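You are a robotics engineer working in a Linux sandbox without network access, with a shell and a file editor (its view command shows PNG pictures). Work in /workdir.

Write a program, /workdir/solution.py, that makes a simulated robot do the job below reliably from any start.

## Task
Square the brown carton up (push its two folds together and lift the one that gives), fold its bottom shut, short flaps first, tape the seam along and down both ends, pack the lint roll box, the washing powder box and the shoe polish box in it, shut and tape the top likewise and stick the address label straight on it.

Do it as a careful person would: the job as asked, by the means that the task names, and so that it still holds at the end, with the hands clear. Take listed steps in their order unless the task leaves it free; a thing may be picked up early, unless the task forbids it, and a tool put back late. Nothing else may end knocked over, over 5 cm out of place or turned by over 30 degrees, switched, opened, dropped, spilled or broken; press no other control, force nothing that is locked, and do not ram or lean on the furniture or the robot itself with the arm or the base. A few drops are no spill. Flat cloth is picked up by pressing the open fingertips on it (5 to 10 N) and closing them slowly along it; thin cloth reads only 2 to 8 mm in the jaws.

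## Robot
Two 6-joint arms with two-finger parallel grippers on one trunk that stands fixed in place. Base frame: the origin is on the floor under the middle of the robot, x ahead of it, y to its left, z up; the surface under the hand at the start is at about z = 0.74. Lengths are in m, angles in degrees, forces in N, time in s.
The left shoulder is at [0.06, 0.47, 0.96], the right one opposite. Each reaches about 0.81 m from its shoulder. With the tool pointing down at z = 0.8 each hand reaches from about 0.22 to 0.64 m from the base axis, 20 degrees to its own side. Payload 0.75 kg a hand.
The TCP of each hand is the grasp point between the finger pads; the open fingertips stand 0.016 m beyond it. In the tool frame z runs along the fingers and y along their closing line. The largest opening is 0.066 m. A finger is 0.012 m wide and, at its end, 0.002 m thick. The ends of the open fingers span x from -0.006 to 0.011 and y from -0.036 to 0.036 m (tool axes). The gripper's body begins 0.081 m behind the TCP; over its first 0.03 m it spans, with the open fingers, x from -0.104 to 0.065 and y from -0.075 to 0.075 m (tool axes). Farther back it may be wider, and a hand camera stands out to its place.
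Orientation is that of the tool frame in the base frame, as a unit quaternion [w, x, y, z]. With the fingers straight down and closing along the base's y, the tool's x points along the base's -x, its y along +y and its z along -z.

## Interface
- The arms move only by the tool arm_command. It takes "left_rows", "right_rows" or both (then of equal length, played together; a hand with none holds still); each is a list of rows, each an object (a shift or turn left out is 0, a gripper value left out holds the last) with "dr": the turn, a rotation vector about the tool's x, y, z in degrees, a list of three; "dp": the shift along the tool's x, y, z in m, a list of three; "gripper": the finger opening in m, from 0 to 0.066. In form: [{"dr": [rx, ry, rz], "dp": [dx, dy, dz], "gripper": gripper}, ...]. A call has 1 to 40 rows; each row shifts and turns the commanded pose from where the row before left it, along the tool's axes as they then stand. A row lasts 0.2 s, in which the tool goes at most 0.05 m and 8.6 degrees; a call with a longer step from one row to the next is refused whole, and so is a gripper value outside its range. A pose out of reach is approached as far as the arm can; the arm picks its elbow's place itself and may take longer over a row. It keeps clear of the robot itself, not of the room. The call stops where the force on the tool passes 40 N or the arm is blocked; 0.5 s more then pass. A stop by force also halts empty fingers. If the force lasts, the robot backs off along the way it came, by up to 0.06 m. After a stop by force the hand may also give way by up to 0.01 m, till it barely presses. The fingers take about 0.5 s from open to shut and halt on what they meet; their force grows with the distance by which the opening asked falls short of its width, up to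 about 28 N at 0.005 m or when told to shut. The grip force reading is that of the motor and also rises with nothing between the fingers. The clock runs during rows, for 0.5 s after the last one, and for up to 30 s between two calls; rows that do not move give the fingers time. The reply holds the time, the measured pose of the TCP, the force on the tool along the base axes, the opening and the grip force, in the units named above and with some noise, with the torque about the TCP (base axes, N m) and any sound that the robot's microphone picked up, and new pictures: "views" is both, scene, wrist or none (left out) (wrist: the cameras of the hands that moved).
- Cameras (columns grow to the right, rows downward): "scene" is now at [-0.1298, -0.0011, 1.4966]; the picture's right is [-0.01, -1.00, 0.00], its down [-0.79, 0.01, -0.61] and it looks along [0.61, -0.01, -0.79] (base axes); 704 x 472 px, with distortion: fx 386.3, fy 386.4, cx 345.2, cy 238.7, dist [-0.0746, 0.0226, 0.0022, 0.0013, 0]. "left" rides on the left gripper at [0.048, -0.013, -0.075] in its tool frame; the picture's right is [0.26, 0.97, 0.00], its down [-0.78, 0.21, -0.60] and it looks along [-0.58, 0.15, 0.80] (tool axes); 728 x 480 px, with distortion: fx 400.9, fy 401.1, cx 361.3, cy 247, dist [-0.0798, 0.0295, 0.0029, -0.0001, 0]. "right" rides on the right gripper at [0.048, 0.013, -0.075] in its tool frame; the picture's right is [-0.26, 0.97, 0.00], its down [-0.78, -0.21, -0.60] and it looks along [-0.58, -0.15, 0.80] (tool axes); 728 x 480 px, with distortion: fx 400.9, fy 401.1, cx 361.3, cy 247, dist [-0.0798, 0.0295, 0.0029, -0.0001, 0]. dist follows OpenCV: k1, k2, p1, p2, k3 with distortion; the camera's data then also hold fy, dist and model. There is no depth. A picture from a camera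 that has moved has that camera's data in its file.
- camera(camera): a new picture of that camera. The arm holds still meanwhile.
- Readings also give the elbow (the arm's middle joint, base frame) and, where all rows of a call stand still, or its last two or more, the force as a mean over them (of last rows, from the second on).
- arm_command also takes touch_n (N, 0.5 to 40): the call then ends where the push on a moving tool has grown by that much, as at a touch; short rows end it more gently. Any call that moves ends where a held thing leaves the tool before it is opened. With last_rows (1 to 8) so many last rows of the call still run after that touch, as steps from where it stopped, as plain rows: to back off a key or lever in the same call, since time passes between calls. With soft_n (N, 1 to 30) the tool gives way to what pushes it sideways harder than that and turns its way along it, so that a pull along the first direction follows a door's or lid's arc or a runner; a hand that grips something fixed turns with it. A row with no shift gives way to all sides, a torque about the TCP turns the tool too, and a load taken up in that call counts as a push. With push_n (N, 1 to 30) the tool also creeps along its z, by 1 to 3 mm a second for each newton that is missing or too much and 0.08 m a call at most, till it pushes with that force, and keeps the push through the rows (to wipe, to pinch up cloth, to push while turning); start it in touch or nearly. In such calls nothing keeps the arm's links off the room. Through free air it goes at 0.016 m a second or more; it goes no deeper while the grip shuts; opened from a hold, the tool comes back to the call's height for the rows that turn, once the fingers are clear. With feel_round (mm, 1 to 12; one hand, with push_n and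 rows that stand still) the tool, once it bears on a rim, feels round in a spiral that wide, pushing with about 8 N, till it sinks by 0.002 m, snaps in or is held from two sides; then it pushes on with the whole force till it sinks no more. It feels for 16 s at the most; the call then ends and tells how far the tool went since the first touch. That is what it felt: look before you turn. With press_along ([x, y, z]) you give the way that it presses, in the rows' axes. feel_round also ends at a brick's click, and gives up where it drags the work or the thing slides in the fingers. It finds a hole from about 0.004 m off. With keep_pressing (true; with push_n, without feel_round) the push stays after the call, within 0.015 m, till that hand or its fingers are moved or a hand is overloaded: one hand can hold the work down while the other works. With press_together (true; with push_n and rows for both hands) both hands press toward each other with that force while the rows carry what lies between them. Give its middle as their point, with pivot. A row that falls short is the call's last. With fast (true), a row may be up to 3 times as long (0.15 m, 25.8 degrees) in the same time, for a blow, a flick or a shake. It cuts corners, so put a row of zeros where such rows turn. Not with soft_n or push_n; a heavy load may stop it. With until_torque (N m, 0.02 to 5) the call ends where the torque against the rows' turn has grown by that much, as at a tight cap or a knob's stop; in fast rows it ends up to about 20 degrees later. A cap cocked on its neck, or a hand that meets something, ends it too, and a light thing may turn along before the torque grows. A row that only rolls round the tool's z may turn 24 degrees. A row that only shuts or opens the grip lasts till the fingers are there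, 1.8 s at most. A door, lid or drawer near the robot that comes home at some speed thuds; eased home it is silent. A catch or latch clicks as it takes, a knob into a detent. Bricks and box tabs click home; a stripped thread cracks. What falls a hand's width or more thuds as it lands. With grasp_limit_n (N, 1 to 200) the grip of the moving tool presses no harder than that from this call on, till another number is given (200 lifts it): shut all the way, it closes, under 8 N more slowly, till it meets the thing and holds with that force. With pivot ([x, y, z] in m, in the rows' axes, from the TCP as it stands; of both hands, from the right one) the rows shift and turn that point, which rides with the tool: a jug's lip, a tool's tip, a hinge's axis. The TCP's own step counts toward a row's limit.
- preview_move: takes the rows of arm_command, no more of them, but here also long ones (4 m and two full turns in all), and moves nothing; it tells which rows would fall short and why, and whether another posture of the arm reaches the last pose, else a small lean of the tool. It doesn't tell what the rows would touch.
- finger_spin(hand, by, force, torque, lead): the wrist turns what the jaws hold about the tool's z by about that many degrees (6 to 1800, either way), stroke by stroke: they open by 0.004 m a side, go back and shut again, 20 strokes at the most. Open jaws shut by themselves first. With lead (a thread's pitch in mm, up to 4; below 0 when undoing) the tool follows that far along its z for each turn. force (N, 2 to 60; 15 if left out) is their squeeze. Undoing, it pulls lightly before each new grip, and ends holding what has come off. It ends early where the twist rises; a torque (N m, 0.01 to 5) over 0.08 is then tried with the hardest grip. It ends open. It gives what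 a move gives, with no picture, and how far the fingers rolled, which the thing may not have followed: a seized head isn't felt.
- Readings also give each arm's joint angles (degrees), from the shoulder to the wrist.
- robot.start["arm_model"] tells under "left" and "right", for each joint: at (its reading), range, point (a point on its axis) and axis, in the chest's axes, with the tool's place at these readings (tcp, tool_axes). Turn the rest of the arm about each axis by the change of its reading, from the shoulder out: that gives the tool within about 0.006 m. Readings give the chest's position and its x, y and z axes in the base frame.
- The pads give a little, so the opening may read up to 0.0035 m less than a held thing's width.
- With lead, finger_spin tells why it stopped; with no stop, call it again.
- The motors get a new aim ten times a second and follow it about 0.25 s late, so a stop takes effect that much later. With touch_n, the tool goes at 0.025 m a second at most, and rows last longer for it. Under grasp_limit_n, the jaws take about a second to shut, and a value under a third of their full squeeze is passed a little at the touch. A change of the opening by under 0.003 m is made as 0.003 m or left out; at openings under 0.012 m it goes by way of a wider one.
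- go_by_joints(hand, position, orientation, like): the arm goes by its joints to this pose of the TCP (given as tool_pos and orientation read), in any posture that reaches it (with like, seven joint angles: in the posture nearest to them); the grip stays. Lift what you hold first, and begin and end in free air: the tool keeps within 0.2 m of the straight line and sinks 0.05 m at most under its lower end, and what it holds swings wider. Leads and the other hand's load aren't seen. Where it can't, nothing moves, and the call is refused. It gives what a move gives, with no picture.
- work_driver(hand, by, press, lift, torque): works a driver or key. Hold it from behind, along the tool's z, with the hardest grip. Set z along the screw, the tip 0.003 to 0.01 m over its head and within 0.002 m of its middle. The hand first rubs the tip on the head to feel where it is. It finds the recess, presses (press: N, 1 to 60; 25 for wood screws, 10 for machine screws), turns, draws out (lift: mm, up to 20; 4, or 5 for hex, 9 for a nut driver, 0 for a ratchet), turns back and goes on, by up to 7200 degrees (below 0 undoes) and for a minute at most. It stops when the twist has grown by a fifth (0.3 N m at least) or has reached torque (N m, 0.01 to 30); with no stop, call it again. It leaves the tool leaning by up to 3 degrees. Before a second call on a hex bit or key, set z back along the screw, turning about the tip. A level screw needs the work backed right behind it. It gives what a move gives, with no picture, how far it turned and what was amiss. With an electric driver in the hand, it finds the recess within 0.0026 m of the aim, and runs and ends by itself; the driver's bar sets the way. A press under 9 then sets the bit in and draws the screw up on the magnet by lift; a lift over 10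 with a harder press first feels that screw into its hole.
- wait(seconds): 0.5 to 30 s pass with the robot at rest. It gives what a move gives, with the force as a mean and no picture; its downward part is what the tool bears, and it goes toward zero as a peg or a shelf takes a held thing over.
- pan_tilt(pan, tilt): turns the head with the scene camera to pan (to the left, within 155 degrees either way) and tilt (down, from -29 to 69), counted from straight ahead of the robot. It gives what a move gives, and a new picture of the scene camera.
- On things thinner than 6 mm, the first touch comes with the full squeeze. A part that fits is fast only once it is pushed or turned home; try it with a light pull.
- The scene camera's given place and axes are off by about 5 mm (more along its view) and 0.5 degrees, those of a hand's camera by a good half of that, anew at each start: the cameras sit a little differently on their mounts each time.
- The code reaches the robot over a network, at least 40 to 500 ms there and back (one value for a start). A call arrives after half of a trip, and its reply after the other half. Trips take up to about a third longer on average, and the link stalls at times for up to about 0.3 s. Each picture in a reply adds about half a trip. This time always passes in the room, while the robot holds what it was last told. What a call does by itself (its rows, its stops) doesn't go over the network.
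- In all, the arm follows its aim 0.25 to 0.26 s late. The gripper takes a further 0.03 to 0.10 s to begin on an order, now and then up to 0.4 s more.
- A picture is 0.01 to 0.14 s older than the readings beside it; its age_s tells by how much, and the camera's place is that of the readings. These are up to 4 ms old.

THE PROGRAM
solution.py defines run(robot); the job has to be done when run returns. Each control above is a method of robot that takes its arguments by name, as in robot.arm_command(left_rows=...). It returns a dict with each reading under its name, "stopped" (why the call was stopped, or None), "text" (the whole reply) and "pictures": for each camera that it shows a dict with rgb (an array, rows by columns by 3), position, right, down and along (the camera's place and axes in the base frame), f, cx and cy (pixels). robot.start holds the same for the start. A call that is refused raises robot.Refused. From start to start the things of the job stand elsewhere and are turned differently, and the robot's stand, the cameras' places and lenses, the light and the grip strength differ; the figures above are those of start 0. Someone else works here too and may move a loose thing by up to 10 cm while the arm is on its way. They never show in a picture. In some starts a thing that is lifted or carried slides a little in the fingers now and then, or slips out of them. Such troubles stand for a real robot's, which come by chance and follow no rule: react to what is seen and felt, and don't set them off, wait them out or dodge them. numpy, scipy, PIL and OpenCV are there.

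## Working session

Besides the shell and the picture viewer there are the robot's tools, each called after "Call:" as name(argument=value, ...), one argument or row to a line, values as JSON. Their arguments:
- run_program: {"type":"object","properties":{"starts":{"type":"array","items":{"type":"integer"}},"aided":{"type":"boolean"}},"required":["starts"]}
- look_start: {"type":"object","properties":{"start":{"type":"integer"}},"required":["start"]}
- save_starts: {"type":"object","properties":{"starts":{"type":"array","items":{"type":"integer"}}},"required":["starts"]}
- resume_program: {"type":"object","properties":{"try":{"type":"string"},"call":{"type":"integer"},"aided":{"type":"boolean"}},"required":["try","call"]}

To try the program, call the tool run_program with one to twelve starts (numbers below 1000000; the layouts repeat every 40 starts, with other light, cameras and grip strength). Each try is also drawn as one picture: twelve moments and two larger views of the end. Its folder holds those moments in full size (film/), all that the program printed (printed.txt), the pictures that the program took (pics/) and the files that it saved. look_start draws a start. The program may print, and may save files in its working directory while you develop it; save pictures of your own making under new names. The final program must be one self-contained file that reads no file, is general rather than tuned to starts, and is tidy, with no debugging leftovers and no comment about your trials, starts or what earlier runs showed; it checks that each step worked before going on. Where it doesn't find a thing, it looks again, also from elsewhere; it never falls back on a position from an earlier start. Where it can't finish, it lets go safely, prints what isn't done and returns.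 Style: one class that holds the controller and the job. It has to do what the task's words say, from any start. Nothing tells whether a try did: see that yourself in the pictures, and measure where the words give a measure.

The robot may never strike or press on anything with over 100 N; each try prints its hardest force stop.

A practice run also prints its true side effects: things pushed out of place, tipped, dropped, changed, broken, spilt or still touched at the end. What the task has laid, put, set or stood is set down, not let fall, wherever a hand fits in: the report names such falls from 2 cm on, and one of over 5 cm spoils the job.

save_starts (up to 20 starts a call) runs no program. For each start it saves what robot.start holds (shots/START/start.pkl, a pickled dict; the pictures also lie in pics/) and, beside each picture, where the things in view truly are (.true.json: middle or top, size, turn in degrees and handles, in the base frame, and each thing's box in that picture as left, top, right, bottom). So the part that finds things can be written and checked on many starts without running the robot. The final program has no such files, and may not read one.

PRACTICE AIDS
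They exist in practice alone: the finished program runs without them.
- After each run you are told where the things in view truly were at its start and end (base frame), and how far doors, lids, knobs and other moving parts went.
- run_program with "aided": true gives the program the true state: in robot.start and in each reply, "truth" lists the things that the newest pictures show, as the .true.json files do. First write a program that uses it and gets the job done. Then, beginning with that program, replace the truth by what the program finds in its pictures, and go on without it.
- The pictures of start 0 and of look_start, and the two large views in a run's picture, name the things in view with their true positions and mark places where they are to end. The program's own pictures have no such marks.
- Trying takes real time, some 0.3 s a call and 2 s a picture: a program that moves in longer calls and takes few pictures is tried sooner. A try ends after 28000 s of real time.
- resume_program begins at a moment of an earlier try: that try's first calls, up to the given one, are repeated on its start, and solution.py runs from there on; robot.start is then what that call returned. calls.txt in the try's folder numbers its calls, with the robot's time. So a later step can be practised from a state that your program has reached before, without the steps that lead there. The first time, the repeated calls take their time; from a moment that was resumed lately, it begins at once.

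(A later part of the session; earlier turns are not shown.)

```bash
cd /workdir && cat src/b_see.py src/c_things.py
```

```text
def log_colour(rgb):
    """Log ratios of red to green and green to blue, and the log brightness."""
    level = np.log(cv2.GaussianBlur(rgb.astype(np.float32), (0, 0), 0.6) + 6)
    return np.stack([level[..., 0] - level[..., 1], level[..., 1] - level[..., 2], level.mean(-1)], -1)


def sample(image, pixels):
    flat = np.asarray(pixels, np.float32).reshape(len(pixels), -1, 2)
    values = cv2.remap(image, flat[..., 0], flat[..., 1], cv2.INTER_LINEAR, borderMode=cv2.BORDER_REPLICATE)
    return values.reshape(pixels.shape[:-1] + image.shape[2:])


def in_sight(view, points, faces=()):
    """Which points lie in the picture with neither an arm nor one of the faces before them."""
    pixels, rays = project(view, points), points - view["place"]
    seen = (pixels > 3).all(1) & (pixels < np.array(view["rgb"].shape[1::-1]) - 4).all(1)
    length = np.linalg.norm(rays, axis=1)
    rays = rays / length[:, None]
    spheres = np.concatenate(view["arms"])
    spheres = spheres[np.linalg.norm(spheres[:, :3] - view["place"], axis=1) > spheres[:, 3] + 0.012]
    centres = spheres[:, :3] - view["place"]
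    along = rays @ centres.T
    seen &= ~(((centres**2).sum(1) - along**2 < spheres[:, 3]**2) & (along > 0) & (along < length[:, None])).any(1)
    for face in [PLATFORM, *faces]:
        normal = np.cross(face[1] - face[0], face[2] - face[1])
        reach = ((face[0] - view["place"]) @ normal) / (rays @ normal + 1e-15)
        hits = view["place"] + rays * reach[:, None]
        inward = np.cross(normal, np.roll(face, -1, 0) - face)
        seen &= ~((hits @ inward.T > (inward * face).sum(1)).all(1) & (reach > 0) & (reach < length - 0.004))
    return seen


def wood_colour(views):
    """The table's colour in one camera's pictures, against which all other colours are judged."""
    points = np.random.default_rng(0).random((3000, 3)) * (0.45, 0.9, 0) + (0.24, -0.5, TABLE)
    colours = np.concatenate([sample(log_colour(v["rgb"]), project(v, points))[in_sight(v, points)] for v in views])
    return np.median(colours[colours[:, 2] > np.percentile(colours[:, 2], 55)], 0)


def likeness(view, colour):
    """How much each pixel has a colour, from 0 to 1."""
    a, b, light = np.moveaxis(view["colour"], -1, 0)
    ramps = {"card": lambda: ((a + b + 0.19 * light - 0.04) / 0.06, (0.35 - a + b) / 0.1, (0.6 - a - b) / 0.1),
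             "green": lambda: ((-a - 0.14) / 0.12, (b + 0.2) / 0.1),
             "blue": lambda: ((-a - b - 0.5) / 0.15, (-b - 0.25) / 0.1),
             "red": lambda: ((a - 0.2) / 0.15, (a - b - 0.25) / 0.15),
             "orange": lambda: ((b - 0.2) / 0.12, (a - 0.1) / 0.1),
             "gun": lambda: ((a - 0.17) / 0.1, (a + b - 0.3) / 0.15),
             "white": lambda: ((-a - b - 0.12) / 0.1, (light + 0.6) / 0.25, (a + 0.3) / 0.1, (b + 0.42) / 0.1),
             "dark": lambda: ((-light - 0.5) / 0.25, (-a - b - 0.15) / 0.12)}[colour]()
    return np.clip(np.min(ramps, 0), 0, 1).astype(np.float32)


def outline(view, faces):
    mask = np.zeros(view["rgb"].shape[:2], np.uint8)
    for face in faces:
        ring = np.linspace(face, np.roll(face, -1, 0), 3, endpoint=False, axis=1).reshape(-1, 3)
        cv2.fillPoly(mask, [np.round(project(view, ring) * 16).astype(np.int32)], 1, shift=4)
    return mask.astype(np.float32)


def coverage(view, faces, colour):
    """The share of a thing's outside that shows its colour, as far as that is in sight."""
    faces = np.array(faces)
    centres, normals = faces.mean(1), np.cross(faces[:, 1] - faces[:, 0], faces[:, 2] - faces[:, 1])
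    facing = ((centres - centres.mean(0)) * normals).sum(1) * ((view["place"] - centres) * normals).sum(1) > 0
    points = np.concatenate([(k * faces + (1 - k) * centres[:, None])[facing].reshape(-1, 3) for k in (0.3, 0.8)])
    seen = in_sight(view, points)
    shades = {"colour": sample(view["colour"], project(view, points))}
    return likeness(shades, colour)[seen].sum() / max(seen.sum(), 0.4 * len(seen))


def rims(faces):
    return np.concatenate([np.stack([face, np.roll(face, -1, 0)], 1) for face in faces])


def fit(views, model, guess, spread, colour, screens=(), scales=(1, 0.5, 0.2, 0.08)):
    """The parameters at which a model's edges lie best on those in the pictures, and how well they do (0 to 1).

    The model gives the faces and the edges of the thing; screens are faces that may hide it."""
    guess, spread, random = np.array(guess, float), np.array(spread, float), np.random.default_rng(0)
    best, maps, quality = guess, [likeness(view, colour) for view in views], 0.0
    counts = np.ceil(np.linalg.norm(np.diff(model(guess)[1], axis=1)[:, 0], axis=1) / 0.008).astype(int)
    edge = np.repeat(np.arange(len(counts)), counts)
    share = np.concatenate([(np.arange(n) + 0.5) / n for n in counts])[:, None]

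    def points(edges):
        return edges[edge, 0] * (1 - share) + edges[edge, 1] * share

    for scale in scales:
        faces, edges = model(best)
        here, moved = points(edges), [points(model(best + 0.01 * s)[1]) for s in np.diag(spread)]
        profiles, slopes, offsets = [], [], np.arange(-40, 40.1, 0.5)
        for view, like in zip(views, maps):
            pixels = project(view, here)
            tangent = project(view, here + 0.01 * (edges[edge, 1] - edges[edge, 0])) - pixels
            tangent /= np.linalg.norm(tangent, axis=1, keepdims=True) + 1e-9
            seen = in_sight(view, here, list(faces) + list(screens))
            if not seen.any():
                continue
            pixels, tangent = pixels[seen], tangent[seen]
            normal = tangent[:, ::-1] * (1, -1)
            line = pixels[:, None] + offsets[:, None] * normal[:, None]
            shade = sum(sample(view["colour"], line + k * tangent[:, None]) for k in (-1.2, 0, 1.2)) * vec(0.6, 0.6, 0.33)
            jump = np.linalg.norm(np.roll(shade, -2, 1) - np.roll(shade, 2, 1), axis=2)
            mask, has = outline(view, faces), sample(like, line)
            side = sample(mask, pixels + 3 * normal) - sample(mask, pixels - 3 * normal)
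            border = sum(np.roll(has, -k, 1) - np.roll(has, k, 1) for k in (1, 2, 4, 6)) / 4
            profiles.append(0.6 * jump / (jump + 0.15) + 0.6 * side[:, None] * border)
            slopes.append(np.stack([((project(view, m[seen]) - pixels) * normal).sum(1) * 100 for m in moved], 1))
        if not profiles:
            return best, 0.0
        profiles, slopes = np.concatenate(profiles).astype(np.float32), np.concatenate(slopes)
        profiles -= np.median(profiles[:, 50:-50], axis=1, keepdims=True)
        profiles[:, :8] = profiles[:, -8:] = 0
        blur = np.clip(0.25 * scale * np.median(np.linalg.norm(slopes, axis=1)), 0.4, 4)
        smooth = cv2.GaussianBlur(profiles, (0, 1), 2 * blur)

        def scores(changes):
            where = np.clip(80 + 2 * changes @ slopes.T, 0, 159.9)
            low, rows = where.astype(int), np.arange(len(slopes))
            value = smooth[rows, low] + (smooth[rows, low + 1] - smooth[rows, low]) * (where - low)
            return value.mean(1) - 0.001 * (((best - guess) / spread + changes)**2).sum(1)

        change = np.zeros(len(guess))
        for reach in (1, 0.5):
            tries = np.r_[[change], change + random.uniform(-1, 1, (700, len(guess))) * scale * reach]
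            change = tries[scores(tries).argmax()]
        for reach, axis in itertools.product((1, 0.3, 0.1), np.eye(len(guess))):
            tries = change + np.linspace(-1, 1, 21)[:, None] * axis * scale * reach
            change = tries[scores(tries).argmax()]
        best, quality = best + change * spread, scores(change[None])[0] * min(1, len(slopes) / (0.25 * len(edge)))
    return best, quality


def from_above(view, colour, z):
    """A grid over the table at height z, 4 mm fine, and how much it has a colour: -0.5 to 0.5, or 0 where hidden."""
    grid = np.stack(np.meshgrid(np.arange(0.08, 0.8, 0.004), np.arange(-0.68, 0.48, 0.004), [z], indexing="ij"), -1)[:, :, 0]
    seen = in_sight(view, grid.reshape(-1, 3)).reshape(grid.shape[:2])
    return grid, (sample(cv2.blur(likeness(view, colour), (2, 2)), project(view, grid)) - 0.5) * seen


def candidates(view, colour, z, size, yaws, count=2, rim=0.02):
    """The places and headings at which a rectangle of a colour stands out best from what lies round it."""
    grid, like = from_above(view, colour, z)
    reach = int((np.hypot(*size[:2]) / 2 + rim) / 0.004) + 2
    cells = np.moveaxis(np.mgrid[-reach:reach + 1, -reach:reach + 1], 0, -1) * 0.004
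    scores = []
    for yaw in yaws:
        out = (np.abs(cells @ turn(Z, yaw)[:2, :2]) - np.array(size[:2]) / 2).max(-1)
        inside, ring = out < 0, (out > 0.002) & (out < rim)
        scores.append(cv2.filter2D(like, -1, inside / inside.sum() - 0.7 * ring / ring.sum(), borderType=cv2.BORDER_CONSTANT))
    scores, found = np.array(scores), []
    while len(found) < count and scores.max() > 0.3:
        k, i, j = np.unravel_index(scores.argmax(), scores.shape)
        found.append(vec(*grid[i, j, :2], yaws[k]))
        scores[:, np.linalg.norm(grid - grid[i, j], axis=-1) < 0.7 * size[1]] = 0
    return found


def best_fit(fits, least):
    place, quality = max(fits, key=lambda found: found[1], default=(None, 0))
    return place if quality > least else None


def quad(centre, u, v):
    return np.array([centre - u - v, centre + u - v, centre + u + v, centre - u + v])


def cuboid(centre, axes, half):
    h = axes.T * np.array(half)[:, None]
    return [quad(centre + s * h[k], h[k - 1], h[k - 2]) for k in range(3) for s in (-1, 1)]


def disc(centre, axes, radius, count=16):
    return centre + radius * np.array([heading(a) for a in np.arange(count) * 360 / count]) @ axes.T


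# The things: sizes in m. The gun's axes are x toward its nose, y to the side that trails, z toward its hub.
GOODS = {"lint roll box": ("green", vec(0.105, 0.047, 0.047)), "washing powder box": ("blue", vec(0.085, 0.052, 0.04)),
         "shoe polish box": ("red", vec(0.08, 0.045, 0.036))}
LONG, SHORT, WALL, FLAP = 0.1135, 0.0785, 0.051, 0.075
NEAR, FAR, RIGHT, LEFT = range(4)
SQUEEZE = 8
FLAT = vec(0.372, 0.25)
LABEL, LABEL_HEIGHT = vec(0.114, 0.076), 0.075
ROLL, ROLLER, HANDLE = vec(0.0325, 0.01, 0.001), vec(0.141, -0.051, 0.001), vec(-0.091, -0.017, 0.002)
SHAPES = {"gun": (((0.13, 0.024, 0.044), HANDLE), ((0.106, 0.06, 0.06), ROLL), ((0.06, 0.106, 0.06), ROLL),
                  ((0.085, 0.085, 0.06), ROLL), ((0.08, 0.06, 0.056), (0.115, -0.035))),
          "label": (((0.145, 0.12, 0.076), (0.0145, 0)),), "flat": (((*FLAT, 0.011), NONE),),
          **{name: ((size, NONE),) for name, (_, size) in GOODS.items()}}

# Where both arms reach the carton best: x, y and the heading of its seam, for standing it up, shutting and packing it.
STANDING, PACKING = vec(0.34, -0.08, 95), vec(0.335, 0.0, 90)
SHUTTING = np.linspace((0.39, -0.14, 136), (0.385, -0.08, 141.5), 7)


def blocks(name, place):
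    return [on_table(place, size, offset) for size, offset in SHAPES[name]]


def box_model(size):
    def model(p):
        faces = cuboid(vec(p[0], p[1], TABLE + size[2] / 2), turn(Z, p[2]), size / 2)
        return faces, rims(faces)
    return model


def flat_model(p):
    """The flat carton from above: p is its middle and the heading toward its left fold."""
    along, across, centre = heading(p[2]), heading(p[2] - 90), vec(p[0], p[1], TABLE + 0.011)
    faces = [quad(centre + along * s + across * t, along * length, across * width)
             for s, length in ((0.111, 0.075), (-0.075, 0.111)) for t, width in ((-0.088, 0.037), (0, 0.051), (0.088, 0.037))]
    return faces, rims(faces)


def tube_model(p):
    """The opened carton on its side: p is the middle of its lower wall, its heading and the angle at its left fold."""
    along, across = heading(p[2]), heading(p[2] - 90)
    long, short = along * 0.112, (Z * sin(p[3]) - along * cos(p[3])) * 0.0765
    centre = vec(p[0], p[1], TABLE + 0.003) + short
    faces = [quad(centre + s * out + across * t, side, across * width) for out, side in ((short, long), (long, short))
             for s in (-1, 1) for t, width in ((-0.088, 0.037), (0, 0.051), (0.088, 0.037))]
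    return faces, rims(faces)


def label_model(p):
    """The label on its feeder: p is its middle and the heading from its free end to its other."""
    face = quad(vec(p[0], p[1], TABLE + LABEL_HEIGHT), heading(p[2]) * LABEL[0] / 2, heading(p[2] + 90) * LABEL[1] / 2)
    return [face], rims([face])


def gun_shape(origin, axes):
    top, bottom = disc(ROLL + 0.0235 * Z, np.eye(3), 0.053), disc(ROLL - 0.0235 * Z, np.eye(3), 0.053)
    handle = cuboid(HANDLE, np.eye(3), (0.063, 0.0105, 0.013))
    tape = [np.array([a - 0.0235 * Z, b - 0.0235 * Z, b + 0.0235 * Z, a + 0.0235 * Z])
            for a, b in ((vec(0.076, 0.04, 0.001), vec(0.124, -0.059, 0.001)),
                         (vec(0.124, -0.059, 0.001), ROLLER + vec(0.008, -0.012, 0)))]
    faces = [top, bottom] + handle + tape + [np.array([top[i - 1], top[i], bottom[i], bottom[i - 1]]) for i in range(16)]
    edges = np.r_[rims([top, bottom, disc(ROLL + 0.0235 * Z, np.eye(3), 0.037)] + handle),
                  [face[pair] for face in tape for pair in ([0, 1], [2, 3])]]
    return [origin + face @ axes.T for face in faces], origin + edges @ axes.T


def gun_model(p):
    return gun_shape(vec(p[0], p[1], TABLE + 0.029), turn(Z, p[2]))


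def carton_faces(centre, along, across, up, upper, lower):
    """The walls and flaps. Flap angles go by side: ahead along, back along, ahead across, back across."""
    faces = []
    for k, (out, edge, hinge) in enumerate(((along * LONG, across * SHORT, WALL - 0.003),
                                            (-along * LONG, across * SHORT, WALL - 0.003),
                                            (across * SHORT, along * LONG, WALL), (-across * SHORT, along * LONG, WALL))):
        inward = unit(np.cross(up, edge))
        inward *= -np.sign(inward @ out)
        faces.append(quad(centre + out, edge, up * hinge))
        for way, angle in ((up, upper[k]), (-up, lower[k])):
            flap = (way * cos(angle) + inward * sin(angle)) * (FLAP + 0.003 * sin(angle)**2) / 2
            faces.append(quad(centre + out + way * hinge + flap, edge * (0.96 if k < 2 else 0.995), flap))
    return faces


def carton_model(height, lower):
    """The standing carton: p is its middle, heading, skew and the angles of its upper flaps."""
    def model(p):
        faces = carton_faces(vec(p[0], p[1], height), heading(p[2]), heading(p[2] + 90 + p[3]), Z, p[4:], [lower] * 4)
        return faces, rims(faces)
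    return model


MODELS = {"gun": (gun_model, "gun", 0.2), "label": (label_model, "white", 0.3), "flat": (flat_model, "card", 0.12),
          **{name: (box_model(size), colour, 0.35) for name, (colour, size) in GOODS.items()}}
```

```bash
cd /workdir && cat src/d_ctrl.py src/e_look.py
```

```text
class Packer:
    """The controller of the two arms, and the job."""

    def __init__(self, robot):
        self.robot, self.reading, self.heard = robot, robot.start, []
        self.error = {camera: np.zeros(12) for camera in HANDS + ("scene",)}
        self.opening = {hand: OPEN for hand in HANDS}
        self.held = {hand: np.zeros((0, 4)) for hand in HANDS}
        self.payload = {hand: (0.0, NONE) for hand in HANDS}
        self.aim, self.aim_joints, self.sent, self.trim, self.drag = {}, {}, {}, {}, {}
        self.obstacles = {"platform": block((-0.117, 0, 0.79), 0, (0.6, 1.3, 0.086)),
                          "leaflets": block((0.96, 0, 0.85), 0, (0.4, 2, 0.3)),
                          "other work": block((0.6, 0.7, 0.78), 0, (0.56, 0.6, 0.1)),
                          "head": block((-0.25, 0, 1.3), 0, (0.3, 0.16, 0.9))}
        self.wood, self.things, self.carton = {}, {}, None
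        for hand in HANDS:
            self.adopt(hand)

    # Readings

    def call(self, control, **arguments):
        reply = getattr(self.robot, control)(**arguments)
        if "left_tool_pos" in reply:
            self.reading = reply
        self.heard += [line for line in reply["text"].split("\n") if line.startswith("heard")]
        return reply

    def read_pose(self, hand):
        w, x, y, z = self.reading[hand + "_orientation"]
        return np.array(self.reading[hand + "_tool_pos"]), Rotation.from_quat([x, y, z, w]).as_matrix()

    def joints(self, hand):
        """The true joint angles; the finer reading of the tool's pose sharpens them."""
        q = np.delete(self.reading[hand + "_joint angles"], 2)
        (place, axes), model = self.read_pose(hand), forward(hand, q)
        q = q + self.joint_change(hand, q, place - model[0], to_vector(axes @ model[1].T))
        return q + self.error[hand][:6]

    def joint_change(self, hand, q, shift, twist):
        scale = vec(1, 1, 1, 0.2, 0.2, 0.2)
        slopes = jacobian(hand, q) * scale[:, None]
        return np.linalg.solve(slopes.T @ slopes + 4e-4 * np.eye(6), slopes.T @ (np.r_[np.degrees(shift), twist] * scale))

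    def pose(self, hand):
        return at(*forward(hand, self.joints(hand))[:2], NONE)

    def point(self, hand, tool_point=TIP):
        place, axes, _ = self.pose(hand)
        return place + axes @ tool_point

    def width(self, hand):
        return self.reading[hand + "_width"]

    def adopt(self, hand):
        """Takes the hand's present pose as its aim, as the robot does after a stop."""
        self.aim_joints[hand], self.aim[hand], self.sent[hand] = self.joints(hand), self.pose(hand), self.read_pose(hand)
        self.trim[hand], self.drag[hand] = np.zeros(6), np.zeros(6)

    def shoot(self, camera, head=None):
        """A picture with its camera's pose as read; head is the pan and tilt for the scene camera."""
        if head is None or np.abs(np.subtract(self.reading["head pan, tilt"], head)).max() < 1:
            picture = self.call("camera", camera=camera)["pictures"][camera]
        else:
            picture = self.call("pan_tilt", pan=float(head[0]), tilt=float(head[1]))["pictures"][camera]
        shot = {key: picture[key] for key in ("f", "fy", "cx", "cy", "dist")}
        shot.update(camera=camera, rgb=np.ascontiguousarray(picture["rgb"], np.uint8), place=np.array(picture["position"]),
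                    axes=frame(np.array(picture["along"]), x=np.array(picture["right"])),
                    arms=[self.spheres(hand, self.joints(hand)) for hand in HANDS])
        if camera in HANDS:
            shot["q"] = self.joints(camera) - self.error[camera][:6]
        return shot

    # Room for the arms

    def spheres(self, hand, q, opening=None):
        """The hand, what it holds, the forearm and the upper arm (last twelve rows)."""
        tcp, axes, elbow, wrist = forward(hand, q)
        tool = np.r_[hand_spheres(self.opening[hand] if opening is None else opening), self.held[hand]]
        return np.r_[placed(tool, (tcp, axes)), rod(wrist, elbow, 0.042, 7), rod(elbow, shoulder(hand), 0.045, 5)]

    def room(self, hand, path, opening=None, ignore=(), extra=(), fingers=True, partner=True):
        """The least distance from anything at each posture of a path."""
        boxes = [box for name, box in self.obstacles.items() if not name.startswith(tuple(ignore))] + list(extra)
        others = rod(shoulder(hand), shoulder(hand) - 0.12 * Z, 0.08, 3)
        if partner:
            others = np.r_[others, self.spheres(OTHER[hand], self.aim_joints[OTHER[hand]])]
        gaps = []
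        for q in path:
            body = self.spheres(hand, q, opening)[0 if fingers else 10:]
            gap = min(gap_between(body[:-8], others), gap_between(body[:-13], body[-4:]),
                      (body[:, 2] - body[:, 3]).min() - TABLE, *(gap_to(body[:-2], box) for box in boxes))
            gaps.append(min(gap, gap_between(body, others[3:])) if partner else gap)
        return np.array(gaps)

    def trace(self, hand, waypoints, start=None):
        """Joint paths along waypoints that keep within the joints' ranges, for each bend of the wrist."""
        dense = [waypoints[0]]
        for a, b in zip(waypoints, waypoints[1:]):
            count = steps(a, b, 0.03, 12)
            dense += [between(a, b, (i + 1) / count) for i in range(count)]
        paths = []
        for q in inverse(hand, dense[0]) if start is None else [start]:
            path = []
            for waypoint in dense:
                last, q = q, nearest(hand, waypoint, q)
                if q is None or margin(q - self.error[hand][:6]) < 2 or np.abs(q - last).max() > 50:
                    break
                path.append(q)
            else:
                paths.append(np.array(path))
        return paths

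    def ease(self, hand, path):
        """How well a joint path keeps from the joints' ends, a straight wrist and a stretched elbow; 1 at best."""
        return min(1, min(map(margin, path)) / 15, np.abs(path[:, 4]).min() / 25, (path[:, 2].min() - 20) / 25)

    def workable(self, hand, waypoints, least=0.004, **options):
        return any(self.ease(hand, path) > 0.15 and self.room(hand, path, partner=False, **options).min() > least
                   for path in self.trace(hand, waypoints))

    def route(self, hand, goal):
        """Postures that lead through free air to the goal."""
        start, random = self.aim_joints[hand], np.random.default_rng(0)
        ends = self.room(hand, [start, goal]) - 0.004

        def free(a, b):
            path = np.linspace(a, b, int(np.abs(b - a).max() / 4) + 2)
            need = np.minimum(ends[0] + 0.001 * np.abs(path - start).max(1), ends[1] + 0.001 * np.abs(path - goal).max(1))
            return all(self.room(hand, [path[i]])[0] >= min(need[i], 0.03) for i in random.permutation(len(path)))

        if free(start, goal):
            return [goal]
        trees = [[start]], [[goal]]
        for attempt in range(3000):
            near, far = trees[attempt % 2], trees[1 - attempt % 2]
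            branch = near[random.integers(len(near)) if attempt > 150 else 0]
            via = branch[-1] + random.random() * (far[0][0] - branch[-1]) * (attempt % 3 > 0)
            via = via + random.normal(size=6) * vec(15, 15, 15, 25, 20, 25) * min(2, 0.4 + attempt / 100)
            if margin(via) < 8 or via[2] < 20 or not free(branch[-1], via):
                continue
            near.append(branch + [via])
            for other in sorted(far, key=lambda b: np.abs(b[-1] - via).sum())[:2] + far[:1]:
                if free(via, other[-1]):
                    way = near[-1] + other[::-1]
                    return (way[::-1] if attempt % 2 else way)[1:]
        raise Failed(f"the {hand} arm finds no free way")

    # Motion

    def command(self, hand, q, load):
        """The pose to ask for, so that the soft joints come to q and the tool exerts the load."""
        self.drag[hand] = np.clip(self.drag[hand] + (q - self.aim_joints[hand]) / 0.5, -1, 1)
        self.aim_joints[hand] = q
        weight, centre = self.payload[hand]
        load = load + np.r_[weight * Z, np.cross(forward(hand, q)[1] @ centre, weight * Z)]
        ask = (q - self.error[hand][:6] + SAG * own_weight(hand, q) + FRICTION * self.drag[hand] + self.trim[hand]
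               + jacobian(hand, q).T @ load / STIFFNESS)
        return forward(hand, np.clip(ask, LIMITS[:, 0] + 0.3, LIMITS[:, 1] - 0.3))[:2]

    def play(self, poses, grip, **options):
        """Sends the hands through lists of commanded poses; false if the robot stopped short."""
        rows = {hand: [] for hand in poses}
        for goals in zip(*poses.values()):
            legs = {hand: (at(*self.sent[hand], NONE), at(*goal, NONE)) for hand, goal in zip(poses, goals)}
            count = max(steps(a, b, 0.048, 8.3) for a, b in legs.values())
            for (hand, (a, b)), i in itertools.product(legs.items(), range(count)):
                (place, axes), self.sent[hand] = self.sent[hand], between(a, b, (i + 1) / count)[:2]
                rows[hand].append({"dp": (axes.T @ (self.sent[hand][0] - place)).tolist(),
                                   "dr": to_vector(axes.T @ self.sent[hand][1]).tolist(),
                                   **({"gripper": float(grip[hand])} if hand in grip else {})})
        self.opening.update(grip)
        for first in range(0, len(rows[next(iter(rows))]), 40):
            reply = self.call("arm_command", **{hand + "_rows": rows[hand][first:first + 40] for hand in rows}, **options)
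            if reply["stopped"] or "out of reach" in reply["text"]:
                for hand in rows:
                    self.adopt(hand)
                return False
        return True

    def move(self, paths, step=0.02, angle=6, grip=None, hold=0, **options):
        """Moves the hands together along equally long lists of waypoints, by so much a row."""
        aims = {hand: [(self.aim[hand], self.aim_joints[hand])] for hand in paths}
        for goals in zip(*paths.values()):
            legs = {hand: (aims[hand][-1][0], goal) for hand, goal in zip(paths, goals)}
            count = max(max(steps(a, b, step, angle), int(np.linalg.norm(b[2][:3] - a[2][:3]) / 3)) for a, b in legs.values())
            for (hand, (a, b)), i in itertools.product(legs.items(), range(count)):
                waypoint = between(a, b, (i + 1) / count)
                q = nearest(hand, waypoint, aims[hand][-1][1])
                if q is None or margin(q - self.error[hand][:6]) < -1:
                    raise Failed(f"the {hand} arm can't follow its path")
                aims[hand].append((waypoint, q))
        poses = {}
        for hand, path in aims.items():
            poses[hand] = [self.command(hand, q, waypoint[2]) for waypoint, q in path[1:]]
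            poses[hand] += poses[hand][-1:] * hold
            self.aim[hand] = path[-1][0]
        return self.play(poses, grip or {}, **options)

    def go(self, hand, *waypoints, grip=None, **options):
        return self.move({hand: waypoints}, grip=None if grip is None else {hand: grip}, **options)

    def shift(self, hand, by, **options):
        return self.go(hand, shifted(self.aim[hand], by), **options)

    def set_grip(self, hand, opening, force=200):
        return self.go(hand, self.aim[hand], grip=opening, hold=3 if force == 200 else 6, grasp_limit_n=force)

    def settle(self, *hands, within=0.002, but=(), rounds=4):
        """Trims the command till the fingertips are at their aim, except along the given directions."""
        for _ in range(rounds):
            astray = {}
            for hand in hands:
                place, axes, _ = self.pose(hand)
                miss, twist = self.aim[hand][0] - place, to_vector(self.aim[hand][1] @ axes.T)
                for direction in but:
                    miss, twist = miss - direction * (direction @ miss), NONE
                if np.linalg.norm(miss) > within or np.linalg.norm(twist) > 600 * within:
                    self.trim[hand] = np.clip(self.trim[hand] + 0.8 * self.joint_change(
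                        hand, self.aim_joints[hand], miss, twist), -4, 4)
                    astray[hand] = [self.aim[hand]]
            if not astray or not self.move(astray, hold=1):
                return

    def jump(self, hand, q):
        """Goes to a posture nearby by the joints, which also ties the rows' commanded pose down anew."""
        self.trim[hand] = np.zeros(6)
        place, axes = self.sent[hand] = self.command(hand, q, np.zeros(6))
        self.aim[hand] = at(*forward(hand, q)[:2], NONE)
        x, y, z, w = Rotation.from_matrix(axes).as_quat().tolist()
        try:
            stopped = self.call("go_by_joints", hand=hand, position=place.tolist(), orientation=[w, x, y, z],
                                like=np.insert(q - self.error[hand][:6], 2, 0).tolist())["stopped"]
        except self.robot.Refused:
            stopped = True
        if stopped:
            self.adopt(hand)
        return not stopped

    def travel(self, hand, goal, grip=None):
        """Takes the arm through free air to a posture."""
        if grip is not None and grip != self.opening[hand]:
            self.set_grip(hand, grip)
        for _ in range(3):
            for via in self.route(hand, goal):
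                start = self.aim_joints[hand]
                path = np.linspace(start, via, int(np.abs(via - start).max() / 6) + 2)[1:]
                if np.abs(np.r_[start[4], path[:, 4]]).min() < 15:
                    arrived = all(self.jump(hand, q) for q in path[::-1][::10][::-1])
                else:
                    arrived = self.play({hand: [self.command(hand, q, np.zeros(6)) for q in path]}, {})
                if not arrived:
                    break
            else:
                if self.jump(hand, goal) and np.abs(self.joints(hand) - goal).max() < 12:
                    return
            self.adopt(hand)
        raise Failed(f"the {hand} arm is held up on its way")

    def approach(self, hand, waypoints, grip=None):
        """Travels to the first waypoint, in the posture in which the arm can best follow them all."""
        paths = self.trace(hand, waypoints)
        if not paths:
            raise Failed(f"the {hand} arm can't reach its work")
        best = max(paths, key=lambda path: self.ease(hand, path) - np.abs(path[0] - self.aim_joints[hand]).sum() / 1500)
        self.travel(hand, best[0], grip)

    def rest(self, *hands):
        for hand in hands:
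            if np.abs(self.aim_joints[hand] - REST).max() > 1:
                self.travel(hand, REST)

    def calibrate(self):
        """Finds the offsets of the joints and camera mounts from pictures taken in many postures."""
        self.obstacles["unseen"] = block((0.5, 0, 0.78), 0, (0.7, 1.4, 0.1))
        self.rest(*HANDS)
        shots = [self.shoot("scene", head) for head in ((15, 50), (-15, 50), (0, 55))]
        for hand in HANDS:
            for q in SURVEY:
                self.travel(hand, q)
                shots.append(self.shoot(hand))
            self.rest(hand)
        self.error, counts = adjust_bundle(shots)
        if counts[:2].min() < 100 or counts[2] < 20:
            raise Failed("the cameras could not be calibrated")
        for hand in HANDS:
            self.aim_joints[hand] = self.aim_joints[hand] + self.error[hand][:6]
            self.aim[hand] = at(*forward(hand, self.aim_joints[hand])[:2], NONE)
        for camera, error in self.error.items():
            self.wood[camera] = wood_colour([corrected(shot, error) for shot in shots if shot["camera"] == camera])

    # Looking

    def look(self, camera="scene", head=(0, 55)):
        view = corrected(self.shoot(camera, head if camera == "scene" else None), self.error[camera])
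        view["colour"] = log_colour(view["rgb"]) - self.wood[camera]
        return view

    def find_flat(self, view):
        guesses = candidates(view, "card", TABLE + 0.01, FLAT, np.arange(45, 136, 5))
        return best_fit([fit([view], flat_model, guess, (0.02, 0.02, 6), "card") for guess in guesses], 0.12)

    def find_box(self, view, name):
        """A box on the table: its middle and the heading of its long side."""
        (colour, size), fits = GOODS[name], []
        for x, y, _ in candidates(view, colour, TABLE + size[2] / 2, size + 0.01, np.arange(0, 180, 15), 4):
            if clearance([on_table((x, y, 0), (0.01, 0.01, 0.01))], self.blocks_of("gun")) > 0.005:
                rough = [fit([view], box_model(size), (x, y, yaw), (0.012, 0.012, 14), colour, scales=(1, 0.4, 0.15))
                         for yaw in range(0, 180, 20)]
                fits.append(fit([view], box_model(size), best_fit(rough, -1), (0.005, 0.005, 8), colour))
        return best_fit(fits, 0.2)

    def find_label(self, view):
        fits = []
        for guess in candidates(view, "white", TABLE + LABEL_HEIGHT, LABEL, np.arange(-60, 61, 10), 6):
            place, quality = fit([view], label_model, guess, (0.015, 0.015, 12), "white")
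            feeder = np.array([vec(*place[:2], TABLE + LABEL_HEIGHT) + turn(Z, place[2]) @ vec(x, y, 0)
                               for x in (0, 0.03, 0.06) for y in (-0.048, 0.048)])
            if sample(likeness(view, "dark"), project(view, feeder)).mean() > 0.5:
                fits.append((place, quality))
        return best_fit(fits, 0.3)

    def find_gun(self, view):
        hubs = candidates(view, "red", TABLE + 0.053, (0.064, 0.064), [0], 4)
        rough = [fit([view], gun_model, (*(hub - turn(Z, yaw) @ ROLL)[:2], yaw), (0.01, 0.01, 10), "gun", scales=(1, 0.4))
                 for hub in hubs for yaw in range(-45, 61, 15)]
        guess = best_fit(rough, 0.1)
        return None if guess is None else best_fit([fit([view], gun_model, guess, (0.005, 0.005, 4), "gun")], 0.2)

    def blocks_of(self, *names):
        return [box for key, box in self.obstacles.items() if key.startswith(names)]

    def note(self, name, place):
        self.things[name] = place
        self.obstacles.update({f"{name} {k}": box for k, box in enumerate(blocks(name, place))})

    def forget(self, name):
        self.obstacles = {key: box for key, box in self.obstacles.items() if not key.startswith(name)}

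    def views(self):
        """Pictures of the table, from ever more places."""
        yield self.look()
        self.rest(*HANDS)
        for head in ((0, 55), (20, 48), (-20, 48)):
            yield self.look(head=head)
        for hand in HANDS:
            for q in SURVEY[[7, 4, 1]]:
                self.travel(hand, q)
                yield self.look(hand)
            self.rest(hand)

    def locate(self, *names):
        """Finds things on the table afresh."""
        missing = list(names)
        for view in self.views():
            for name in list(missing):
                place = self.find_box(view, name) if name in GOODS else getattr(self, "find_" + name)(view)
                if place is not None and in_sight(view, np.concatenate(MODELS[name][0](place)[0])).mean() > 0.6:
                    self.note(name, place)
                    missing.remove(name)
            if not missing:
                return
        raise Failed("not found: " + ", ".join(missing))

    def refine(self, name, *cameras):
        """Measures a thing from close by; false if it is no longer where it was."""
        model, colour, least = MODELS[name]
        place, quality = fit([self.look(camera) for camera in cameras], model, self.things[name], (0.012, 0.012, 10), colour)
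        log("refine", name, place, place - self.things[name], quality)
        if quality > least:
            self.note(name, place)
        return quality > least
```

```bash
cd /workdir && cat src/f_boxes.py src/g_square.py
```

```text
    # Sliding and carrying things

    def plan_slide(self, name, goal):
        """A hand and its waypoints that slide a thing to a goal with two fingertips pressed on its top."""
        start, top = self.things[name], TABLE + SHAPES[name][0][0][2]
        force = -Z * (4 if name in GOODS else 8)
        for leans, way, hand in itertools.product(((0, 0), (20, 20), (40, 10), (40, 40), (55, 20)), (90, -90), HANDS):
            ends = [(vec(*place[:2], top) + 0.008 * heading(place[2] + way), turn(Z, place[2] + way) @ turn(Y, -lean) @ DOWN)
                    for place, lean in zip((start, goal), leans)]
            path = [shifted(at(*ends[0]), 0.04 * Z), at(*ends[0], force=force), at(*ends[1], force=force),
                    shifted(at(*ends[1]), 0.04 * Z)]
            if self.workable(hand, path, opening=0.05, ignore=[name]):
                return hand, path
        return None

    def slide(self, name, goal):
        plan = self.plan_slide(name, goal)
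        if plan is None:
            raise Failed(f"the {name} is out of reach")
        hand, (above, first, last, clear) = plan
        before = self.things[name]
        self.approach(hand, plan[1], 0.05 if name in GOODS else OPEN)
        if self.refine(name, hand, "scene") and np.linalg.norm(self.things[name][:2] - before[:2]) < 0.008:
            self.settle(hand)
            self.go(hand, shifted(first, NONE), first, step=0.01, hold=1)
            self.go(hand, last, step=0.006, angle=2, hold=1)
            self.settle(hand, but=[Z], within=0.004)
            self.go(hand, shifted(last, NONE), clear, step=0.01)
        self.rest(hand)
        self.locate(name)

    def holding(self, place, grip, lift=0.0):
        """The waypoint at which a hand with this grip has its box at a place."""
        axes = turn(Z, place[2])
        return at(vec(*place[:2], TABLE + lift) + axes @ grip[0], axes @ grip[1], NONE)

    def box_grips(self, name, place, leans=(10, 25, -10, 40, -25, 55, -40)):
        """The hands and tool poses (in the box's axes) that can take a box where it lies."""
        size, grips = GOODS[name][1], []
        for lean, way in itertools.product(leans, (0, 180)):
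            back = np.clip(lean / 45, -1, 1) * 0.015 * (abs(lean) > 20)
            grip = turn(Z, way) @ vec(-back, 0, size[2] - 0.008), turn(Z, way) @ turn(Y, -lean) @ DOWN
            grips += [(hand, grip) for hand in sorted(HANDS, key=lambda hand: SIDE[hand] * place[1]) if self.workable(
                hand, [self.holding(place, grip, 0.06), self.holding(place, grip)], 0.001, opening=OPEN, ignore=[name])]
        return grips

    def plan_carry(self, name, choices, ignore=()):
        """The first of the choices of hand, grip and goal that works, with the least height at which the box gets there."""
        start, size = self.things[name], GOODS[name][1]
        others = [box for key, box in self.obstacles.items() if not key.startswith(name)]
        for hand, grip, goal in choices:
            goal = vec(*goal[:2], start[2] + wrap(goal[2] - start[2]))
            way = [on_table(place, size) for place in np.linspace(start, goal, 12)]
            lift = 0.015 + max([0] + [box[0][2] + box[2][2] + 0.005 - TABLE for box in others if clearance(way, [box]) < 0.01])
            path = [self.holding(place, grip, z) for place, z in
                    ((start, 0.06), (start, 0), (start, lift), (goal, lift), (goal, 0), (goal, max(lift, 0.06)))]
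            if self.trace(hand, path[-2:]) and self.workable(hand, path, 0.001, opening=OPEN, ignore=[name, *ignore]):
                return hand, grip, goal, lift, path
        return None

    def parking(self, name, zones, reach=0.7):
        """Choices that bring a box to a free place outside the zones, the nearest first."""
        start, size = self.things[name], GOODS[name][1]
        grips = self.box_grips(name, start)
        others = self.blocks_of(*(set(SHAPES) - {name}), "carton")
        spots = [vec(x, y) for x in np.arange(0.29, 0.63, 0.015) for y in np.arange(-0.36, 0.33, 0.02)]
        for spot in sorted(spots, key=lambda spot: np.linalg.norm(spot - start[:2])):
            for hand in HANDS:
                outward = spot - shoulder(hand)[:2]
                yaw = start[2] + wrap(0.5 * azimuth(outward) - start[2], 180)
                box = [on_table((*spot, yaw), size)]
                if np.linalg.norm(outward) < reach and clearance(box, zones) > 0.012 and clearance(box, others) > 0.032:
                    yield from ((hand, grip, (*spot, yaw)) for owner, grip in grips if owner == hand)

    def nearer_place(self, name):
        """Where a box that no hand can grip may be slid, so that one can."""
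        start, size = self.things[name], GOODS[name][1]
        others = self.blocks_of(*(set(SHAPES) - {name}), "carton")
        least = min(0.012, clearance(self.blocks_of(name), others) - 0.002)
        for distance, way, twist in itertools.product((0.04, 0.07, 0.1, 0.14), range(90, 271, 15), (0, 25, -25)):
            change = distance * heading(way) + twist * Z
            if (clearance([on_table(start + change * share, size) for share in np.linspace(0.2, 1, 5)], others) > least
                    and all(self.box_grips(name, start + change * share) for share in (1, 0.7))
                    and self.plan_slide(name, start + change)):
                return start + change
        return None

    def take_box(self, name, hand, grip, path):
        """Grips a box and lifts it a little; false if it is no longer there."""
        size = GOODS[name][1]
        self.approach(hand, path, OPEN)
        if not self.refine(name, hand):
            return False
        low = self.holding(self.things[name], grip)
        self.go(hand, shifted(low, 0.04 * Z))
        self.settle(hand, within=0.0015)
        if self.go(hand, low, step=0.01):
            self.settle(hand)
            self.set_grip(hand, 0, 10)
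        if abs(self.width(hand) - size[1] + 0.001) > 0.005:
            self.let_go(hand)
            return False
        self.forget(name)
        body = rod(vec(size[1] - size[0], 0, size[2]) / 2, vec(size[0] - size[1], 0, size[2]) / 2, size[1] / 2, 3)
        self.held[hand], self.payload[hand] = placed(body, (-grip[1].T @ grip[0], grip[1].T)), (1.0, NONE)
        return True

    def let_go(self, hand, opening=OPEN, away=0.06 * Z):
        self.held[hand], self.payload[hand] = np.zeros((0, 4)), (0.0, NONE)
        self.set_grip(hand, opening)
        self.shift(hand, away)

    def move_box(self, name, zones, reach=0.7):
        """Sets a box down outside the zones, or first slides it to where it can be gripped."""
        plan = self.plan_carry(name, self.parking(name, zones, reach))
        if plan is None:
            goal = self.nearer_place(name)
            if goal is None:
                raise Failed(f"the {name} can't be moved")
            return self.slide(name, goal)
        hand, grip, goal, lift, path = plan
        if self.take_box(name, hand, grip, path):
            if self.go(hand, shifted(self.aim[hand], lift * Z), path[3], shifted(path[4], 0.01 * Z), step=0.015, angle=5):
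                self.go(hand, path[4], step=0.005)
            self.let_go(hand)
            self.note(name, goal)
        self.rest(hand)
        self.locate(name)

    def clear(self, zones):
        """Takes the boxes out of the zones."""
        for _ in range(8):
            in_the_way = [name for name in GOODS if name in self.things and clearance(self.blocks_of(name), zones) < 0.002]
            if not in_the_way:
                return
            self.move_box(min(in_the_way, key=lambda name: self.things[name][1]), zones)
        raise Failed("the boxes can't be cleared away")

    # Squaring the carton up

    def shutting_place(self):
        room = [clearance(self.blocks_of("gun", "label"), [on_table(place, (2 * LONG, 2 * SHORT, 0.1)),
                                                           on_table(place, (0.36, 0.07, 0.1))]) for place in SHUTTING]
        return SHUTTING[np.minimum(room, 0.035).argmax()]

    def at_folds(self, place, gap=0.0, lift=0.0, angle=0.0, push=0.0):
        """Waypoints with a fingertip at each fold of the carton, which opens by an angle round its flat place."""
        along, fold = heading(place[2]), 0.15 * (Z * sin(angle) + heading(place[2]) * (1 - cos(angle)))
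        middle = vec(*place[:2], TABLE + lift) - along * 0.085 * (angle / 90)**2
        thrust = push * unit(FLAT[0] * along - fold)
        return {hand: at(middle - SIDE[hand] * along * (FLAT[0] / 2 + gap) + rise,
                         frame(SIDE[hand] * along * sin(lean) - Z * cos(lean), y=along), FOLD_TIP[hand], SIDE[hand] * thrust)
                for hand, lean, rise in (("left", 10 + 0.35 * angle, (0.002 + 0.0001 * angle) * Z), ("right", 6, fold + 0.008 * Z))}

    def squaring_zones(self, place):
        """The parts of the table that are needed to bring the flat carton to a place, square it there and stand it up."""
        shutting = self.shutting_place()
        return ([blocks("flat", via)[0] for via in np.linspace(self.things["flat"], place, 5)[1:]]
                + [on_table(place, (0.45, 0.06, 0.1)), on_table((STANDING + shutting) / 2, (0.26, 0.2, 0.1))])

    def squaring_place(self):
        """The place to square the carton at: clear of the gun and the feeder, and of as many boxes as can be."""
        start, fixed, choices = self.things["flat"], self.blocks_of("gun", "label"), []
        least = min(0.008, clearance(fixed, blocks("flat", start)))
        grid = itertools.product(np.arange(0.34, 0.43, 0.02), np.arange(-0.18, 0.03, 0.015), range(78, 126, 6))
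        for place in [start, *np.array(list(grid))]:
            zones = self.squaring_zones(place)
            if place[0] > 0.335 and footprint(zones[3])[:, 0].min() > 0.19 and clearance(fixed, zones[3:]) > 0:
                in_the_way = sum(clearance(self.blocks_of(name), zones) < 0.002 for name in GOODS)
                choices.append((in_the_way + max(0, 2 - clearance(fixed, zones[3:]) / 0.01) + abs(place[2] - 100) / 100
                                + max(0, least - clearance(fixed, zones)) / 0.003 + abs(place[1] + 0.08) * 3
                                + 0.4 * (place is not start), tuple(place)))
        for _, place in sorted(choices):
            stages = [self.at_folds(place, 0.012, 0.012, angle) for angle in (0, 45, 90)]
            if all(self.workable(hand, [stage[hand] for stage in stages], ignore=["flat", *GOODS], opening=FOLD_OPENING[hand])
                   for hand in HANDS) and self.workable("right", self.standing_path(vec(*(place - 0.04 * heading(place[2])), 80))):
                return vec(*place)
        raise Failed("there is no room to square the carton")

    def make_room(self):
        """Clears the boxes away and slides the flat carton to where it can be squared."""
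        for _ in range(5):
            place, shutting = self.squaring_place(), self.shutting_place()
            self.clear(self.squaring_zones(place) + [on_table(shutting, (0.26, 0.19, 0.1)), on_table(shutting, (0.38, 0.08, 0.1))])
            if np.all(np.abs(place - self.things["flat"]) < (0.008, 0.008, 3)):
                return
            self.slide("flat", place)
        raise Failed("the flat carton doesn't get to a free place")

    def open_up(self, push):
        """Pushes the folds together and lifts the right one; false if the carton stays flat.

        Only a push on the upper layer opens it, so the right hand's inner finger rests on top as a depth gauge."""
        before = self.things["flat"]
        for hand in HANDS:
            self.approach(hand, [self.at_folds(before, 0.01, lift, angle)[hand] for lift, angle in ((0.07, 0), (0.01, 0), (0.01, 90))],
                          FOLD_OPENING[hand])
        if not self.refine("flat", "scene", *HANDS) or np.linalg.norm(self.things["flat"][:2] - before[:2]) > 0.012:
            return False
        place = self.things["flat"]
        self.move({hand: [low] for hand, low in self.at_folds(place, 0.008, 0.01).items()})
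        self.settle(*HANDS, within=0.0015)
        self.move({hand: [loaded(low, -2 * Z)] for hand, low in self.at_folds(place, 0.008, -0.004).items()}, step=0.005, hold=2)
        lifts = {hand: self.pose(hand)[0][2] - low[0][2] for hand, low in self.at_folds(place).items()}
        lifts["left"] += 0.002
        log("lifts", lifts)

        def fold(stages, down=0.0, step=0.005):
            self.move({hand: [loaded(self.at_folds(place, 0, lifts[hand], *stage)[hand], -down * Z * (hand == "right"))
                              for stage in stages] for hand in HANDS}, step=step, hold=1)

        fold([(0, 3)], 2)
        fold([(0, push)], 2)
        fold([(6, push), (12, push), (20, 12), (30, 7)])
        view, tube = self.look(), place + heading(place[2]) * 0.066
        opened, flat = (fit([view], tube_model, (*tube, angle), (0.01, 0.01, 3, 3), "card")[1] for angle in (31, 4))
        span = np.linalg.norm(self.point("left", FOLD_TIP["left"]) - self.point("right", FOLD_TIP["right"]))
        log("span", span, opened, flat); self.say()
        if opened < flat:
            fold([(2, 6)])
            self.move({hand: [self.at_folds(place, 0.012, lift)[hand] for lift in (0.005, 0.08)] for hand in HANDS})
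            return False
        fold([(angle, 4) for angle in range(40, 91, 10)], step=0.008)
        self.things["tube"] = vec(*(place - heading(place[2]) * 0.01), 90)
        return True

    def fit_tube(self):
        self.things["tube"], quality = fit([self.look()], tube_model, self.things["tube"], (0.02, 0.02, 8, 15), "card")
        log("tube", self.things["tube"], quality); self.say()
        if quality < 0.12:
            raise Failed("the opened carton is lost from sight")
        self.obstacles["carton"] = on_table(self.things["tube"], (0.24, 0.25, 0.157))
        return self.things["tube"]

    def overbend(self, angle):
        """Presses on the opened carton and carries its top past square and back, so that the creases stay square."""
        tube = self.things["tube"]
        along = heading(tube[2])
        axes = frame(along * sin(6) - Z * cos(6), y=along)

        def top(lean, force, inward=0.018):
            return at(vec(*tube[:2], TABLE + 0.005) + along * (inward - 0.097) + 0.152 * (Z * sin(lean) - along * cos(lean)),
                      axes, force=force)

        self.go("right", top(tube[3], -2 * Z, 0), top(tube[3], -8 * Z, 0), step=0.006, angle=3)
        self.go("right", top(tube[3], -8 * Z), grip=0.004, hold=2)
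        self.go("left", shifted(self.aim["left"], 0.01 * along + 0.01 * Z), shifted(self.aim["left"], 0.03 * along + 0.1 * Z),
                shifted(self.aim["left"], 0.14 * along + 0.16 * Z))
        self.go("right", *(top(lean, along - 13 * Z) for lean in np.linspace(tube[3], angle, 6)), step=0.008, hold=1)
        self.go("right", *(top(lean, NONE) for lean in np.linspace(angle, 95, 5)), shifted(top(95, NONE), 0.05 * Z), step=0.008)

    def square_up(self):
        for push in (18, 18, 22, 22, 25):
            self.make_room()
            if self.open_up(push):
                break
            self.rest(*HANDS)
            self.locate("flat", *GOODS)
        else:
            raise Failed("the carton stays flat")
        self.forget("flat")
        self.fit_tube()
        self.overbend(128)
        self.rest(*HANDS)
        if abs(self.fit_tube()[3] - 90) > 15:
            raise Failed("the carton doesn't stay square")

    def standing_path(self, tube):
        """The right hand's waypoints that lift the carton by its upper bottom flap and stand it on its top flaps."""
        along, ahead = heading(tube[2]), heading(tube[2] - 90)
        first = vec(*tube[:2], TABLE + 0.003) + 0.153 * (Z * sin(tube[3]) - along * cos(tube[3])) - 0.104 * ahead
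        last = vec(*STANDING[:2], 0) + SHORT * heading(STANDING[2] - 100)

        def hold(point, yaw, pitch):
            return at(point, turn(Z, yaw - 90) @ turn(Y, pitch) @ frame(X, x=-Y), NONE)

        path = [hold(first - 0.07 * ahead + 0.03 * Z, tube[2], 35), hold(first, tube[2], 35)]
        for share, pitch, z in ((0.06, 50, 0.23), (0.23, 70, 0.28), (0.5, 88, 0.285), (0.9, 100, 0.26), (1, 98, 0.236),
                                (1, 92, 0.229), (1, 85, 0.285)):
            point = first + (last - first) * share
            path.append(hold(vec(*point[:2], TABLE + z), tube[2] + (STANDING[2] - tube[2]) * share, pitch))
        return path

    def stand_up(self):
        path = self.standing_path(self.things["tube"])
        self.approach("right", path, OPEN)
        self.pinch("right", path[:2])
        self.go("right", *path[2:-1], step=0.012, angle=4, hold=1)
        self.set_grip("right", 0.05)
        self.go("right", path[-1])
        self.stand(STANDING, 0)
        self.carton[3] = -12
        self.find_carton()
```

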